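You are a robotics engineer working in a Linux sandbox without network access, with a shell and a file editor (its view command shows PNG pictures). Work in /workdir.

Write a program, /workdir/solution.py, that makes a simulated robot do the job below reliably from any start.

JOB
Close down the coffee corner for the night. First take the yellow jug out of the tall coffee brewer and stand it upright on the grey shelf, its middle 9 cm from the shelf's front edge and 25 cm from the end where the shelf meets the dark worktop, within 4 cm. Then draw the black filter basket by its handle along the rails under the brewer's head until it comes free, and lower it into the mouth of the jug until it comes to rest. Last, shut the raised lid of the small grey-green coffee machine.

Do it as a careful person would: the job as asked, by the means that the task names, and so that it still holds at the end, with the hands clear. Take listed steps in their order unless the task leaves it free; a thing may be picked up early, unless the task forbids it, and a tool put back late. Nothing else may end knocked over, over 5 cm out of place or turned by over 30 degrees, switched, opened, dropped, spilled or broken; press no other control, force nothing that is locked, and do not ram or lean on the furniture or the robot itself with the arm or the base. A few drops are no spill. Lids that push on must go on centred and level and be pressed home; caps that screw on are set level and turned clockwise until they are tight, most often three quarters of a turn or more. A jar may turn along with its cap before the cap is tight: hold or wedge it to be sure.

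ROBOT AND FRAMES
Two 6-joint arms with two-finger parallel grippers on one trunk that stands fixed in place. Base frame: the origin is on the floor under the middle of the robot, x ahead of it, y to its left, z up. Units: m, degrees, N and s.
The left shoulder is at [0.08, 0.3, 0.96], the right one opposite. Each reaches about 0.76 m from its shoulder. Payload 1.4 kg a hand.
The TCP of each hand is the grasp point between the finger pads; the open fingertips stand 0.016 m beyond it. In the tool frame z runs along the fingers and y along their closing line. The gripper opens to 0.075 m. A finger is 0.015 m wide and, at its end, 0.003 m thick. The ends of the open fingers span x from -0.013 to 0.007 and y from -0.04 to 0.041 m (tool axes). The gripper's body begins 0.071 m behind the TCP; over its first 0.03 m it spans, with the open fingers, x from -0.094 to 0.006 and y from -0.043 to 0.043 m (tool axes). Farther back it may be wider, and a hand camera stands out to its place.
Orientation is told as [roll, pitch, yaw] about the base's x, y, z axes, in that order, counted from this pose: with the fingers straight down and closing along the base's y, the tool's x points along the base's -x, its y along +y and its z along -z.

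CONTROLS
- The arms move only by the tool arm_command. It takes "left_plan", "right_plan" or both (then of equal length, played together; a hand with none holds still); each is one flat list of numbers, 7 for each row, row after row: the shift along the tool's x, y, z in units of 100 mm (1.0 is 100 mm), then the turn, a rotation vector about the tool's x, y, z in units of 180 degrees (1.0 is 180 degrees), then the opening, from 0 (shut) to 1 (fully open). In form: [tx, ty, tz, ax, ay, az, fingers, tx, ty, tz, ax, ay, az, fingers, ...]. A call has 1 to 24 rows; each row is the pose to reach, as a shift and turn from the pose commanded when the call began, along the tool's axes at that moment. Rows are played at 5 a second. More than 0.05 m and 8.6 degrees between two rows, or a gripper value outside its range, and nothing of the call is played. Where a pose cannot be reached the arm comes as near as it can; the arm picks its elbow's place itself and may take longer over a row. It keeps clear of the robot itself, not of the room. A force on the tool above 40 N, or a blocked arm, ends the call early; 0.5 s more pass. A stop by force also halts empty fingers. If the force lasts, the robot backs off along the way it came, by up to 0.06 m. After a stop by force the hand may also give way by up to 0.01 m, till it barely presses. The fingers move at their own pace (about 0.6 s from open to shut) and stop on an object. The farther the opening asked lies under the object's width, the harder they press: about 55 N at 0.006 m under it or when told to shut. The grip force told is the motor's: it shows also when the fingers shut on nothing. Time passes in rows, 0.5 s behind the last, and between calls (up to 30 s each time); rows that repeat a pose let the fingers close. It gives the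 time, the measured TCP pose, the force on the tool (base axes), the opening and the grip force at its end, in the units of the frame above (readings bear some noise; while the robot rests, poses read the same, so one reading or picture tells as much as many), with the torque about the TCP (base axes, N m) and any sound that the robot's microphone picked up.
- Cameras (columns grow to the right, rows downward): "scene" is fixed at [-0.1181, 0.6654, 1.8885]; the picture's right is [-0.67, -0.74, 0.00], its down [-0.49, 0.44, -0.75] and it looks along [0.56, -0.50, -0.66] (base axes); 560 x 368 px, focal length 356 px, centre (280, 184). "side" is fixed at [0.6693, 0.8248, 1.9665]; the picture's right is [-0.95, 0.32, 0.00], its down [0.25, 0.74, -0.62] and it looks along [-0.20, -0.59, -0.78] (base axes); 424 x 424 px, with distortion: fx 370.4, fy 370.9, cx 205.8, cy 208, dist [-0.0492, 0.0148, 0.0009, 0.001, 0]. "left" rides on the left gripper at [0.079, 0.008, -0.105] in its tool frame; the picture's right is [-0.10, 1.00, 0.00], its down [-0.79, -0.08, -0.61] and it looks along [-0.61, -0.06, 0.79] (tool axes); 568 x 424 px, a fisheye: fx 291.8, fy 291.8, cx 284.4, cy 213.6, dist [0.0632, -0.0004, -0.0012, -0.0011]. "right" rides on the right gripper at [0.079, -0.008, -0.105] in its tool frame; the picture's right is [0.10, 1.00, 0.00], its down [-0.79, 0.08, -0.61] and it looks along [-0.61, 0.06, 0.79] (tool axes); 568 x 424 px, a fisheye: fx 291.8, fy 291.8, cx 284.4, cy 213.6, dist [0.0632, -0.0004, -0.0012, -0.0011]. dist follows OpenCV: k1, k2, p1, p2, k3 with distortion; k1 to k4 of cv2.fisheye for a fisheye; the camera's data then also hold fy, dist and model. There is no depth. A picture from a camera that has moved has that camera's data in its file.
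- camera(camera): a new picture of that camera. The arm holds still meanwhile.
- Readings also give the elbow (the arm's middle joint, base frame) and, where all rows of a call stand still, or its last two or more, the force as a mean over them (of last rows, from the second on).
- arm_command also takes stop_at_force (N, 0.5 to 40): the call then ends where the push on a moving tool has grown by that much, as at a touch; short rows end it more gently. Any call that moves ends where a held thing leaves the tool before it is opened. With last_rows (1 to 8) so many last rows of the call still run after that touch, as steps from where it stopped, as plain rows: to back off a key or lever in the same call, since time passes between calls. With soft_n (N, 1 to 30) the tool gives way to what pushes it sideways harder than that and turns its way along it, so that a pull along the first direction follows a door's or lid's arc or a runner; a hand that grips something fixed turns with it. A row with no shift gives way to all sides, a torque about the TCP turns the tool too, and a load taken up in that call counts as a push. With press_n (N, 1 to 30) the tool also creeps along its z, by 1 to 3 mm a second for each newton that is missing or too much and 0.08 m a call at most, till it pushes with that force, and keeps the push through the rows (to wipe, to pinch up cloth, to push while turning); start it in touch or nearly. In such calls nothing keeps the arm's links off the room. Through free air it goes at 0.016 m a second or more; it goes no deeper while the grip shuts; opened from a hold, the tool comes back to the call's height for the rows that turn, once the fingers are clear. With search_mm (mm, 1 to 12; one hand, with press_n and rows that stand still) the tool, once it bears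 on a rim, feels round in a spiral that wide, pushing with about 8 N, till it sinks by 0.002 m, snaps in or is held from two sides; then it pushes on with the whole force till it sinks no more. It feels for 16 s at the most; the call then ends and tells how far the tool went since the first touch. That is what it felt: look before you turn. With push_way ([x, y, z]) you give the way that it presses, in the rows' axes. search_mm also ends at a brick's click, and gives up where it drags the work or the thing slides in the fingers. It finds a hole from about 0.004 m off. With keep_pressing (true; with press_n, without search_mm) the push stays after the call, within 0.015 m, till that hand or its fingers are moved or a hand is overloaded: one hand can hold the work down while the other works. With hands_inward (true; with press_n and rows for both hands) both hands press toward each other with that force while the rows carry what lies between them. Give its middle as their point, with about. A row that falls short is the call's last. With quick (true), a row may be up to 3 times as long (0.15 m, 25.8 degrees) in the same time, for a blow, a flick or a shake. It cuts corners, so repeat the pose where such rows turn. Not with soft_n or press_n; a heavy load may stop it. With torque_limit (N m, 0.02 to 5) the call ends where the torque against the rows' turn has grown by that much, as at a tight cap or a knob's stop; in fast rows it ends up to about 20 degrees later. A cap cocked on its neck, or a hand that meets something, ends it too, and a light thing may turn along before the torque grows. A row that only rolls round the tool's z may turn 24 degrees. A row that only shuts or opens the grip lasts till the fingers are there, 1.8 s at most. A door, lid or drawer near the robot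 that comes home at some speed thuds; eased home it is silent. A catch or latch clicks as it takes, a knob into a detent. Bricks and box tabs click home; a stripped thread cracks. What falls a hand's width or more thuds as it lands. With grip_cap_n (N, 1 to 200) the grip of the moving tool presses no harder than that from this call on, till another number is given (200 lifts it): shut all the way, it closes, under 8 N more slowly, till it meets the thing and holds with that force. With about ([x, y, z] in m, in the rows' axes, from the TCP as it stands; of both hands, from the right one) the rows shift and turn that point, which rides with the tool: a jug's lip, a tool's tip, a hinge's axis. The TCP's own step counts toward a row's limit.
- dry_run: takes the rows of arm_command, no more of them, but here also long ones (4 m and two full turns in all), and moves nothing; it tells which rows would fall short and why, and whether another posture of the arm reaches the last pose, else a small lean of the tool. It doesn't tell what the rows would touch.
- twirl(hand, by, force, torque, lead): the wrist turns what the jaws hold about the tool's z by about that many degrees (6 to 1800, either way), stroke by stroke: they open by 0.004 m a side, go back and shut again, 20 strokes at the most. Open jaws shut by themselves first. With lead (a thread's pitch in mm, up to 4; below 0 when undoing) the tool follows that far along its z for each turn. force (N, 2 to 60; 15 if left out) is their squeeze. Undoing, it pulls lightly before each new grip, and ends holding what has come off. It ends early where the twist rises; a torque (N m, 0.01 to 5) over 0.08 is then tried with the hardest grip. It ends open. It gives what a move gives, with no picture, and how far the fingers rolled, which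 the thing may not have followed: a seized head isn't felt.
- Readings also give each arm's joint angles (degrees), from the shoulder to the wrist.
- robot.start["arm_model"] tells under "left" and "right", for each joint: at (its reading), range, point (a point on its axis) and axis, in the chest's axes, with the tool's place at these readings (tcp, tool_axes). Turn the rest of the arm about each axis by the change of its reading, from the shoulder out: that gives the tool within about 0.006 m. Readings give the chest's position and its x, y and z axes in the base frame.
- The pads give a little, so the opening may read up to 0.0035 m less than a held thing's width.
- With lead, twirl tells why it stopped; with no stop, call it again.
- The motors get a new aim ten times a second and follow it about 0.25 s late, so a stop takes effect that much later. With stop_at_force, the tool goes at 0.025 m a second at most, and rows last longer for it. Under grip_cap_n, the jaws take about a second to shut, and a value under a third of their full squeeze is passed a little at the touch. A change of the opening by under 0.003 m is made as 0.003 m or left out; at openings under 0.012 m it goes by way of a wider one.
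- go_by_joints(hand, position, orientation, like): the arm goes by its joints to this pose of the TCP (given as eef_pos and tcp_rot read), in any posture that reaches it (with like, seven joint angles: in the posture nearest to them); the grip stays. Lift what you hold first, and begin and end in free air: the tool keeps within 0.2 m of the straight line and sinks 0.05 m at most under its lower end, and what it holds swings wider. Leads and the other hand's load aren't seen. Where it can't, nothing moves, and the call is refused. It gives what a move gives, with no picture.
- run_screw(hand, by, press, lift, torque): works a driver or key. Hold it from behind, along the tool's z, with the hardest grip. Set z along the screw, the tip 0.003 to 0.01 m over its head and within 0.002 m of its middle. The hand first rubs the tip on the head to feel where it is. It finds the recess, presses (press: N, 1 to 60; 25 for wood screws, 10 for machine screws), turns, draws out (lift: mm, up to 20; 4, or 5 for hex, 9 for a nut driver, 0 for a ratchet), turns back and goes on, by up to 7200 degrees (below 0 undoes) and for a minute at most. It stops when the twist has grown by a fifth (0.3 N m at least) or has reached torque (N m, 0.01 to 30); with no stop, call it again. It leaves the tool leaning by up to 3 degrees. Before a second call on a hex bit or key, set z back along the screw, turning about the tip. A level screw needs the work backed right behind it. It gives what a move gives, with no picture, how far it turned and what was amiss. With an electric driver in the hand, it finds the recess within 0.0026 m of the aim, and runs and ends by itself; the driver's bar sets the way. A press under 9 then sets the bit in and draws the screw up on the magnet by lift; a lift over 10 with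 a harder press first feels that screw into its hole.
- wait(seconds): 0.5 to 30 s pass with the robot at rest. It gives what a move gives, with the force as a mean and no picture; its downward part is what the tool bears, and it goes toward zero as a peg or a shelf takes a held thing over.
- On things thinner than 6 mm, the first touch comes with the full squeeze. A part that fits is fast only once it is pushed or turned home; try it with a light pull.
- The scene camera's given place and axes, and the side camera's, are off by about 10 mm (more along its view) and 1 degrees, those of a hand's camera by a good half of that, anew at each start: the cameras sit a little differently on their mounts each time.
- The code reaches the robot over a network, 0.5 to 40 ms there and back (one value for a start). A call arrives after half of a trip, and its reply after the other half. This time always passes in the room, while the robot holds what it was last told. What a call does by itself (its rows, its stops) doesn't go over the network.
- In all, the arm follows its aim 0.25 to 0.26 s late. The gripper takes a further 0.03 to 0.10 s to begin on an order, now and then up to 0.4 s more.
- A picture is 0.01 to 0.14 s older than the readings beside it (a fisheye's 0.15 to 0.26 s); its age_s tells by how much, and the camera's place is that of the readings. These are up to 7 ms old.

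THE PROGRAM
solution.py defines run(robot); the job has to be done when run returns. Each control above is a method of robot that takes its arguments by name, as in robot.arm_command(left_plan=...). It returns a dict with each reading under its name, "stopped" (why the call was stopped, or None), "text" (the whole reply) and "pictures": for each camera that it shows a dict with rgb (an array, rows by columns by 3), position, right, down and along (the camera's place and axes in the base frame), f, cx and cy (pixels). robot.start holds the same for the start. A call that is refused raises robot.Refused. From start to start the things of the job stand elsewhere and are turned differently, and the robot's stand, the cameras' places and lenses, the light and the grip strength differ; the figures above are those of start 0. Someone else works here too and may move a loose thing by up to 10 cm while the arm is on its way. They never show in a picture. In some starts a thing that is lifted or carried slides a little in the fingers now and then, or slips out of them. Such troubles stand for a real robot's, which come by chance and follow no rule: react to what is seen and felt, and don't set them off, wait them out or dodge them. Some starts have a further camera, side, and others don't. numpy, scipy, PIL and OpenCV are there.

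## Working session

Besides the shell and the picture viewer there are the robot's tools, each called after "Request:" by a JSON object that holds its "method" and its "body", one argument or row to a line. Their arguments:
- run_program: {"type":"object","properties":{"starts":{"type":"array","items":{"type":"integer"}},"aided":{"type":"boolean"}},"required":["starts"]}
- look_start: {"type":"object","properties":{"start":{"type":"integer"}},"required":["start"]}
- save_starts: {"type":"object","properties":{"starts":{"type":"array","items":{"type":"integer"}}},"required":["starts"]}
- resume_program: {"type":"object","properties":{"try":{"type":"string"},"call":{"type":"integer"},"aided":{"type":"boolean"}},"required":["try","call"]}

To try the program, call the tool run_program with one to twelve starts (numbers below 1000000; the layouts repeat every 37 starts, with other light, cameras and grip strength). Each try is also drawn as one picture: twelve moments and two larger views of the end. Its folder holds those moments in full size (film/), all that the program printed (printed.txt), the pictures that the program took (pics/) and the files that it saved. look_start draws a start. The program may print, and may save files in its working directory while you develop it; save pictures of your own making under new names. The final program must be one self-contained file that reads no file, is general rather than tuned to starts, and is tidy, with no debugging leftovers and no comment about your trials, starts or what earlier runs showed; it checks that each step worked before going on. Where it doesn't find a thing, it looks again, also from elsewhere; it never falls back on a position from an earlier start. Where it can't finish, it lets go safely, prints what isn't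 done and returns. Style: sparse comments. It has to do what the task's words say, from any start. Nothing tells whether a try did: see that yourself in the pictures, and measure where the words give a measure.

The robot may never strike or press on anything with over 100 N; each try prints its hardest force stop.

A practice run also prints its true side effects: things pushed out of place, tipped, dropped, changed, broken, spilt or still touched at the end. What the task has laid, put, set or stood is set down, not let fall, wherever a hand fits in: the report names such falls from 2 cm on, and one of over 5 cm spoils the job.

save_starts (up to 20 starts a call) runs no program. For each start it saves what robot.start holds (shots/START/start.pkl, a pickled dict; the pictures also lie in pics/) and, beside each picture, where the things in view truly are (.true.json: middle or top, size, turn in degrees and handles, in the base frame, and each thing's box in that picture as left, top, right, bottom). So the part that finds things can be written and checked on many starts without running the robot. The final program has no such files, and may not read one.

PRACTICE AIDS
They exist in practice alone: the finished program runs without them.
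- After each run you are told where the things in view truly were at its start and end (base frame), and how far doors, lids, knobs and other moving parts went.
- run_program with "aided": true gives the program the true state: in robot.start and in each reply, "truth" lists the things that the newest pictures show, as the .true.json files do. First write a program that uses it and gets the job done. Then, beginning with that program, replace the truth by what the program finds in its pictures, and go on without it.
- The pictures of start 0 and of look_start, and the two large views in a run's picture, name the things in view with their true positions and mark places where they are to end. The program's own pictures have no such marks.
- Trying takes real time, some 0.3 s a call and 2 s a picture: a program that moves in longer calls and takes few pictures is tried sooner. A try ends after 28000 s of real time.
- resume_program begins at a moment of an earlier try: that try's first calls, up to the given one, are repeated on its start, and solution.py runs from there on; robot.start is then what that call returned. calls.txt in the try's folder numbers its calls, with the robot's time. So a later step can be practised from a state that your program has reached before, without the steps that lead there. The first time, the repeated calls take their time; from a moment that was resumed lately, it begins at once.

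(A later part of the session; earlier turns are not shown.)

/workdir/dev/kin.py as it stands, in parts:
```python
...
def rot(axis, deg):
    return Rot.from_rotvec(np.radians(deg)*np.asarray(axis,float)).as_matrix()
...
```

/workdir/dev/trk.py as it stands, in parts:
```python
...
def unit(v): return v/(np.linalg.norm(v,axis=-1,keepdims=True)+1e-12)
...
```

View /workdir/dev/m.png

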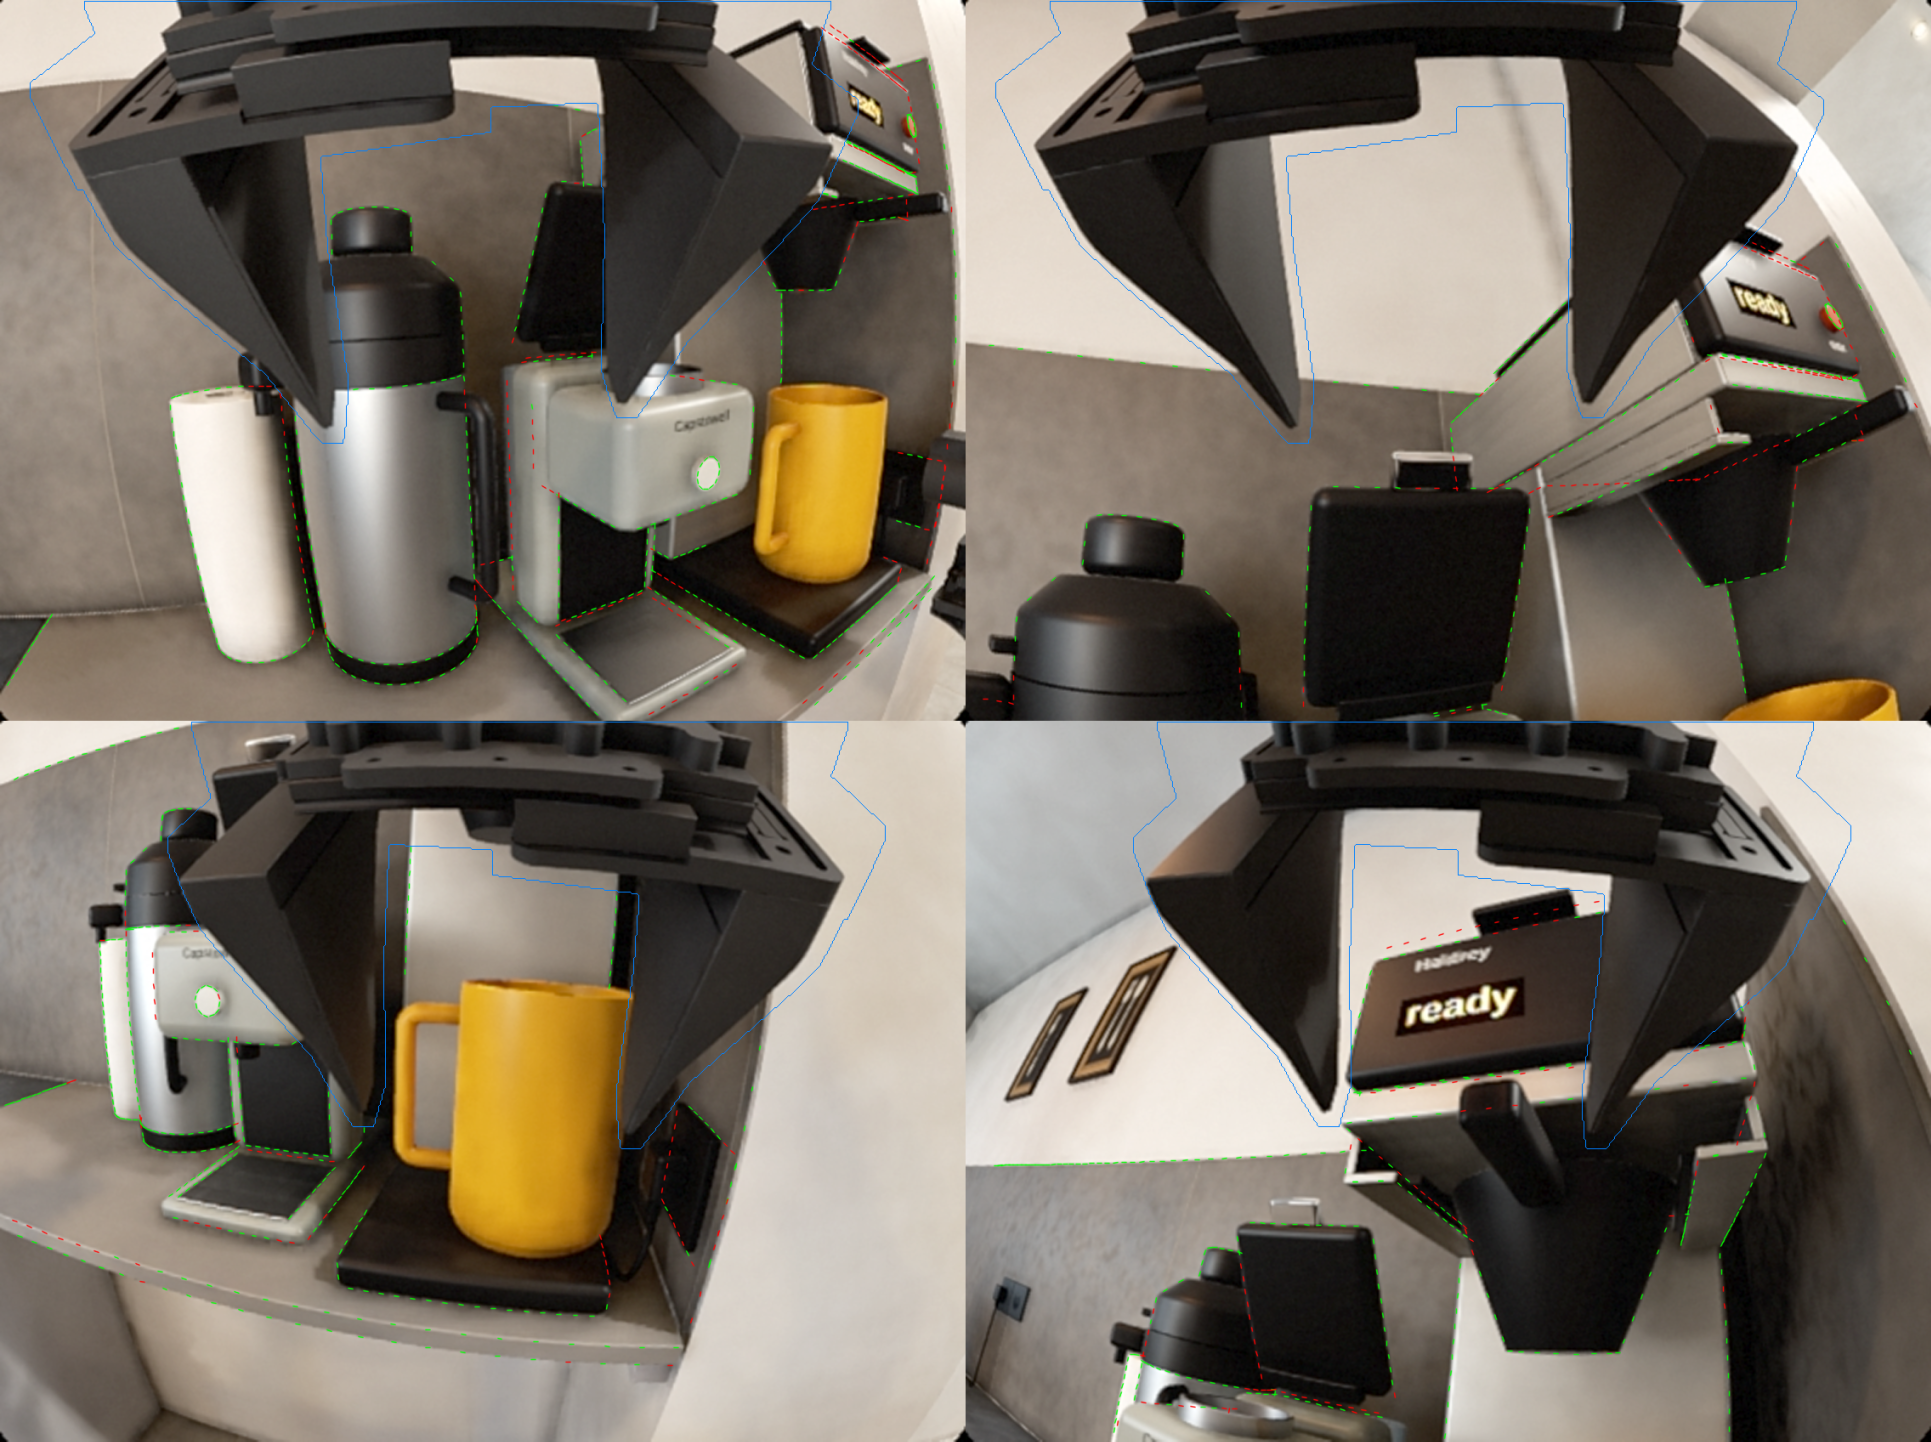

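```bash
cd /workdir/dev; cat > err1.py <<'E'
from data import *
np.set_printoptions(precision=1,suppress=True,linewidth=200)
S,views=pickle.load(open('v2.pkl','rb'))
st=pickle.load(open('/workdir/shots/9/start.pkl','rb'))
SC=np.array([1e3,1e3,1e3,57.3,57.3,57.3])
def geo(h,q7):
    m=st['arm_model'][h];R=np.eye(3);t=np.zeros(3);ax=[];pt=[]
    for a,p,q0,qq in zip(m['axis'],m['point'],m['at'],q7):
        a=np.array(a);p=np.array(p)
        if not a.any(): continue
        pt.append(R@p+t);ax.append(R@a);r=rot(unit(a),qq-q0);t=t+R@(p-r@p);R=R@r
    tcp=R@np.array(m['tcp'])+t
    return np.array(ax),np.array(pt),tcp,R@np.array(m['tool_axes']).T
for run in('005_start9','005_start12'):
  for h in('left','right'):
    vs=[v for v in views if v['tag'][0]==run and v['tag'][-1]==h];A=[];b=[]
    for v in vs:
        ax,pt,tcp,R=geo(h,v['q7']);J=np.r_[np.cross(ax,tcp-pt).T,ax.T]
        v['J']=J;v['Rt']=R;b.append(v['x']*SC)
        # gravity torque
        com=[(pt[1]+pt[2])/2,(pt[2]+pt[3])/2,pt[4],tcp-R@[.04,0,.1]];ms=[1.5,1.0,.4,.9];first=[1,2,3,5]
        tau=np.array([sum(ax[j]@np.cross(c-pt[j],[0,0,-9.8*m]) for c,m,f in zip(com,ms,first) if f>=j) for j in range(6)]);v['tau']=tau
        A.append(np.c_[J,np.r_[np.zeros((3,3)),R],(J*tau)[:,1:5]]*SC[:,None])
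    W=np.tile([1,1,1,4,4,4],len(vs));A=np.concatenate(A);b=np.concatenate(b)
    print(run,h,'mean',b.reshape(-1,6).mean(0),'std',b.reshape(-1,6).std(0))
    for k in(6,9,13):
        x=np.linalg.lstsq(A[:,:k]*W[:,None],b*W,rcond=None)[0];print('  ',np.degrees(x),'res',(b-A[:,:k]@x).reshape(-1,6).std(0))
for n in ('scene','side'):
    x=np.array([v['x']*SC for v in views if v['tag'][-1]==n]);print(n,x.mean(0),x.std(0))
E
python3 err1.py
```

```text
005_start9 left mean [-6.9 -3.2  1.3 -1.9 -0.7 -0.6] std [2.2 2.1 1.7 0.5 0.9 0.7]
   [ 0.2 -1.7  1.9 -1.1 -1.4  1.2] res [1.4 3.1 2.2 0.5 0.4 0.5]
   [ 0.4 -1.3  1.2 -0.4 -1.  -0.1  0.2 -0.5 -1.4] res [1.4 2.8 1.9 0.6 0.4 0.5]
   [ 0.3 -2.5  3.5 -2.  -0.8  0.4  0.2 -0.3 -0.9  0.1 -0.3  0.9  9.8] res [1.4 2.3 1.5 0.6 0.4 0.4]
005_start9 right mean [-0.9 -0.9 -3.9 -0.8  0.6  1.1] std [1.4 1.3 1.6 0.4 0.4 0.3]
   [-0.5 -0.1  0.4  0.4 -1.1 -1.2] res [1.2 0.9 1.4 0.3 0.3 0.2]
   [-0.1 -0.1  0.4  0.5 -0.8 -2.8 -0.1 -0.   1.7] res [1.1 0.9 1.4 0.3 0.3 0.2]
   [-0.1  0.   1.2 -0.1 -0.7 -3.2 -0.1  0.   2.1 -0.1 -0.1  0.4  1.6] res [1.1 0.8 1.  0.3 0.3 0.2]
005_start12 left mean [-7.6 -4.2  4.4 -2.5 -1.8 -0.2] std [1.9 2.8 2.  0.4 0.8 0.4]
   [ 0.6 -2.6  2.6 -2.  -0.8  1.5] res [1.  3.6 2.6 0.6 0.2 0.5]
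   [ 1.  -2.1  1.9 -1.3  0.   1.2  0.9 -0.4 -0.7] res [1.  3.2 2.3 0.6 0.4 0.4]
   [ 1.  -3.9  4.4 -2.6  0.3  0.5  0.7  0.1 -1.2  0.2 -0.3  0.3  2.8] res [0.9 2.9 1.5 0.6 0.5 0.3]
005_start12 right mean [-6.9  0.9  1.   2.1 -0.1  1.8] std [2.2 2.2 2.3 1.  0.6 0.7]
   [-2.1 -1.   0.7  0.1 -4.5  0.4] res [1.  1.7 1.4 0.5 0.4 0.2]
   [-1.8 -1.   0.6  0.2 -4.1 -0.6 -0.3 -0.1  1.1] res [1.  1.8 1.4 0.5 0.4 0.3]
   [-1.8 -0.9  1.3 -0.8 -4.1 -1.  -0.2 -0.1  1.6 -0.1 -0.1  0.7  0.6] res [0.9 1.9 1.2 0.5 0.4 0.3]
scene [-4.2 -1.4  0.4 -0.2  0.   0.1] [7.5 7.  8.5 0.5 0.7 0.6]
side [-1.3 -3.3 -3.5 -0.1 -0.  -0.1] [5.3 5.9 5.6 0.3 0.4 0.4]
```

```bash
cd /workdir; ls; ls dev runs; cat dev/kin.py dev/mot.py dev/mk.sh dev/ex2.py
```

```text
dev
pics
runs
shots
solution.py
start0
dev:
ba.py
ba0.py
cam.py
data.py
err1.py
ex1.py
ex2.py
fit1.py
fit2.py
g.log
grip0.py
grip1.py
gripm.py
kin.py
m.png
m2.png
mk.sh
mont.py
mot.py
scn.py
show.py
tab.py
trk.py
v1.pkl
v2.pkl
z.png
z0.png
z1.png
z2.png
z3.png
zoom.py

runs:
002_start1
004_start1
005_start12
005_start9
import numpy as np
from scipy.spatial.transform import Rotation as Rot
def rot(axis, deg):
    return Rot.from_rotvec(np.radians(deg)*np.asarray(axis,float)).as_matrix()
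X,Y,Z=np.eye(3)
DOWN=np.diag([-1.,1,-1])
def tool(az,dip,roll=0): return rot(Z,az)@rot(Y,dip-90)@DOWN@rot(Z,roll)
def from_rpy(r): return Rot.from_euler('xyz',r,degrees=True).as_matrix()@DOWN
def to_rpy(R): return Rot.from_matrix(R@DOWN).as_euler('xyz',degrees=True)
def fk(m,q,chest=np.array([0,0,.96])):
    R=np.eye(3);t=np.zeros(3);pts=[]
    for a,p,q0,qq in zip(m['axis'],m['point'],m['at'],q):
        a=np.array(a);p=np.array(p)
        pts.append(R@p+t+chest)
        if not a.any(): continue
        r=rot(a/np.linalg.norm(a),qq-q0)
        t=t+R@(p-r@p);R=R@r
    return R@np.array(m['tcp'])+t+chest,R@np.array(m['tool_axes']).T,pts
L1,L2,L3,L4,OFF=0.264,0.2523,0.0739,0.1665,0.0438
def ik(side,p,R):
    """returns q1..q6 (deg, left-handed sign ignored), stretch, points"""
    base=np.array([0.06,0.3*side,0.96])
    w5=p-OFF*R[:,0]-L4*R[:,2]
    d=w5-base;az=np.arctan2(d[1],d[0])
    r=np.array([np.cos(az),np.sin(az),0]);n=np.array([-np.sin(az),np.cos(az),0])
    z=R[:,2];q5=np.degrees(np.arcsin(np.clip(z@n,-1,1)))
    u=z-(z@n)*n;u/=np.linalg.norm(u)
    w4=w5-L3*u
    a,h=(w4-base)@r-0.02,w4[2]-0.96
    D=np.hypot(a,h)
    c=np.clip((D*D-L1*L1-L2*L2)/(2*L1*L2),-1,1);bend=np.arccos(c)
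    e1=np.arctan2(h,a)+np.arctan2(L2*np.sin(bend),L1+L2*np.cos(bend))
    e2=e1-bend
    eu=np.arctan2(u[2],u@r)
    q2=90-np.degrees(e1);q3=np.degrees(bend)+13.8;q4=np.degrees(e2-eu)-13.8
    x0=np.cross(n,u)
    y0=np.cross(z,x0)
    q6=np.degrees(np.arctan2(R[:,0]@y0,R[:,0]@x0))
    el=base+0.02*r+L1*(np.cos(e1)*r+np.sin(e1)*Z)
    return np.array([np.degrees(az),q2,q3,q4,q5,q6]),D,(el,w4,w5)
def margin(side,p,R):
    q,D,_=ik(side,p,R)
    return min((L1+L2-D)*1000,q[1]+88,175-q[2],88-abs(q[3]),88-abs(q[4]),118-abs(q[5]))
if __name__=='__main__':
    import pickle
    s=pickle.load(open('shots/0/start.pkl','rb'))
    rng=np.random.default_rng(0)
    np.set_printoptions(precision=3,suppress=True)
    for h,sd in(('left',1),('right',-1)):
        m=s['arm_model'][h]
        for k in range(4):
            q=np.array(m['at'])+rng.uniform(-30,30,7)*(k>0);q[2]=0
            p,R,_=fk(m,q)
            print(h,q,ik(sd,p,R)[0])
from dev_kin import *
import pickle
HANDS={}
class Hand:
    def __init__(s,robot,name):
        s.robot,s.name=robot,name;s.side=1 if name=='left' else -1
        s.read(robot.start);s.cp,s.cR=s.p.copy(),s.R.copy();s.grip=1.0;HANDS[name]=s
    def read(s,r):
        n=s.name;s.last=r
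        s.p=np.array(r[n+'_eef_pos']);s.R=from_rpy(r[n+'_tcp_rot']);s.F=np.array(r[n+'_force']);s.open=r[n+'_opening']
    def play(s,poses,grip=None,**kw):
        if grip is not None: s.grip=grip
        for i in range(0,len(poses),24):
            ch=poses[i:i+24];plan=[]
            for p,R in ch:
                plan+=list(s.cR.T@(p-s.cp)*10)+list(Rot.from_matrix(s.cR.T@R).as_rotvec()/np.pi)+[s.grip]
            r=s.robot.arm_command(**{s.name+'_plan':[float(v) for v in plan]},**kw)
            s.read(r);s.cp,s.cR=ch[-1]
            if r['stopped'] or 'out of reach' in r['text']:
                print('STOP',r['text']);s.cp,s.cR=s.p.copy(),s.R.copy();return r
        return r
    def go(s,*way,step=0.03,turn=6,grip=None,**kw):
        poses=[];p0,R0=s.cp,s.cR
        for p,R in way:
            p=np.array(p,float);rv=Rot.from_matrix(R0.T@R).as_rotvec()
            n=max(1,int(np.ceil(max(np.linalg.norm(p-p0)/step,np.degrees(np.linalg.norm(rv))/turn))))
            poses+=[(p0+(p-p0)*k/n,R0@Rot.from_rotvec(rv*k/n).as_matrix()) for k in range(1,n+1)]
            p0,R0=p,R
        mm=min(margin(s.side,p,R) for p,R in poses)
        if mm<1: print('SKIP',p0,mm);return None
        r=s.play(poses,grip,**kw)
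        print(s.name,'t',r['time_s'],'cmd',np.round(p0,3),'err mm',np.round((s.p-p0)*1000,1),'rot',np.round(Rot.from_matrix(s.R@R0.T).as_rotvec(degrees=True),1),'F',s.F,'open',s.open,'marg',round(margin(s.side,p0,R0)))
        return r
LOG=[]
def snap(robot,cam,tag=''):
    r=robot.camera(camera=cam);r=dict(r);r['tag']=tag;r['hands']={k:{a:b for a,b in h.last.items() if a not in('pictures','truth','arm_model')} for k,h in HANDS.items()};r['cam']=cam;LOG.append(r)
    pickle.dump(LOG,open('log.pkl','wb'))
    return r
#!/bin/bash
cd /workdir
( sed '/^if __name__/,$d' dev/kin.py; grep -v dev_kin dev/mot.py; cat "$@" ) > solution.py
def run(robot):
    L,Rr=Hand(robot,'left'),Hand(robot,'right')
    T={t['name']:t for t in robot.start['truth']}
    o=np.array(T['coffee pad machine']['centre'])-[0.647,0.082,1.035]
    L.go((L.p+[-0.01,0,0.06],tool(0,90)),((0.36+o[0],0.3,1.15),tool(0,50)));snap(robot,'left')
    for p,R in [((0.42,0.48,1.15),tool(20,52)),((0.40,0.55,1.1),tool(35,55)),((0.40,0.42,1.05),tool(0,40)),((0.40,0.3,1.2),tool(-20,45)),((0.40,0.18,1.25),tool(-25,30)),((0.42,0.13,1.33),tool(-25,5)),((0.44,0.15,1.3),tool(-20,10,90)),((0.44,0.15,1.3),tool(-20,10,0)),((0.40,0.0,1.28),tool(-45,0)),((0.40,0.0,1.15),tool(-40,25)),((0.42,0.15,1.1),tool(-15,30)),((0.42,0.2,1.05),tool(-15,50))]:
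        if L.go((p+o,R)): snap(robot,'left')
    L.go(((0.34,0.35,1.1),tool(0,50)))
    Rr.go((Rr.p+[-0.01,0,0.06],tool(0,90)),((0.32+o[0],-0.25,1.12),tool(0,50)));snap(robot,'right')
    for p,R in [((0.36,-0.135,1.22),tool(5,40)),((0.42,-0.10,1.16),tool(10,35)),((0.39,-0.135,1.3),tool(0,20)),((0.39,-0.135,1.3),tool(0,0)),((0.39,-0.135,1.3),tool(20,0)),((0.39,-0.135,1.3),tool(20,5,90)),((0.39,-0.135,1.3),tool(20,5,0)),((0.39,-0.135,1.3),tool(20,5,-90)),((0.42,0.0,1.32),tool(30,10)),((0.42,0.05,1.2),tool(35,30)),((0.40,-0.05,1.05),tool(25,45))]:
        if Rr.go((p+o,R)): snap(robot,'right')
    Rr.go(((0.33,-0.2,1.15),tool(10,40)),grip=0.4);snap(robot,'right')
    Rr.go(((0.33,-0.2,1.15),tool(10,40)),grip=0.0);print(Rr.last['text']);snap(robot,'right')
    snap(robot,'scene');snap(robot,'side')
```

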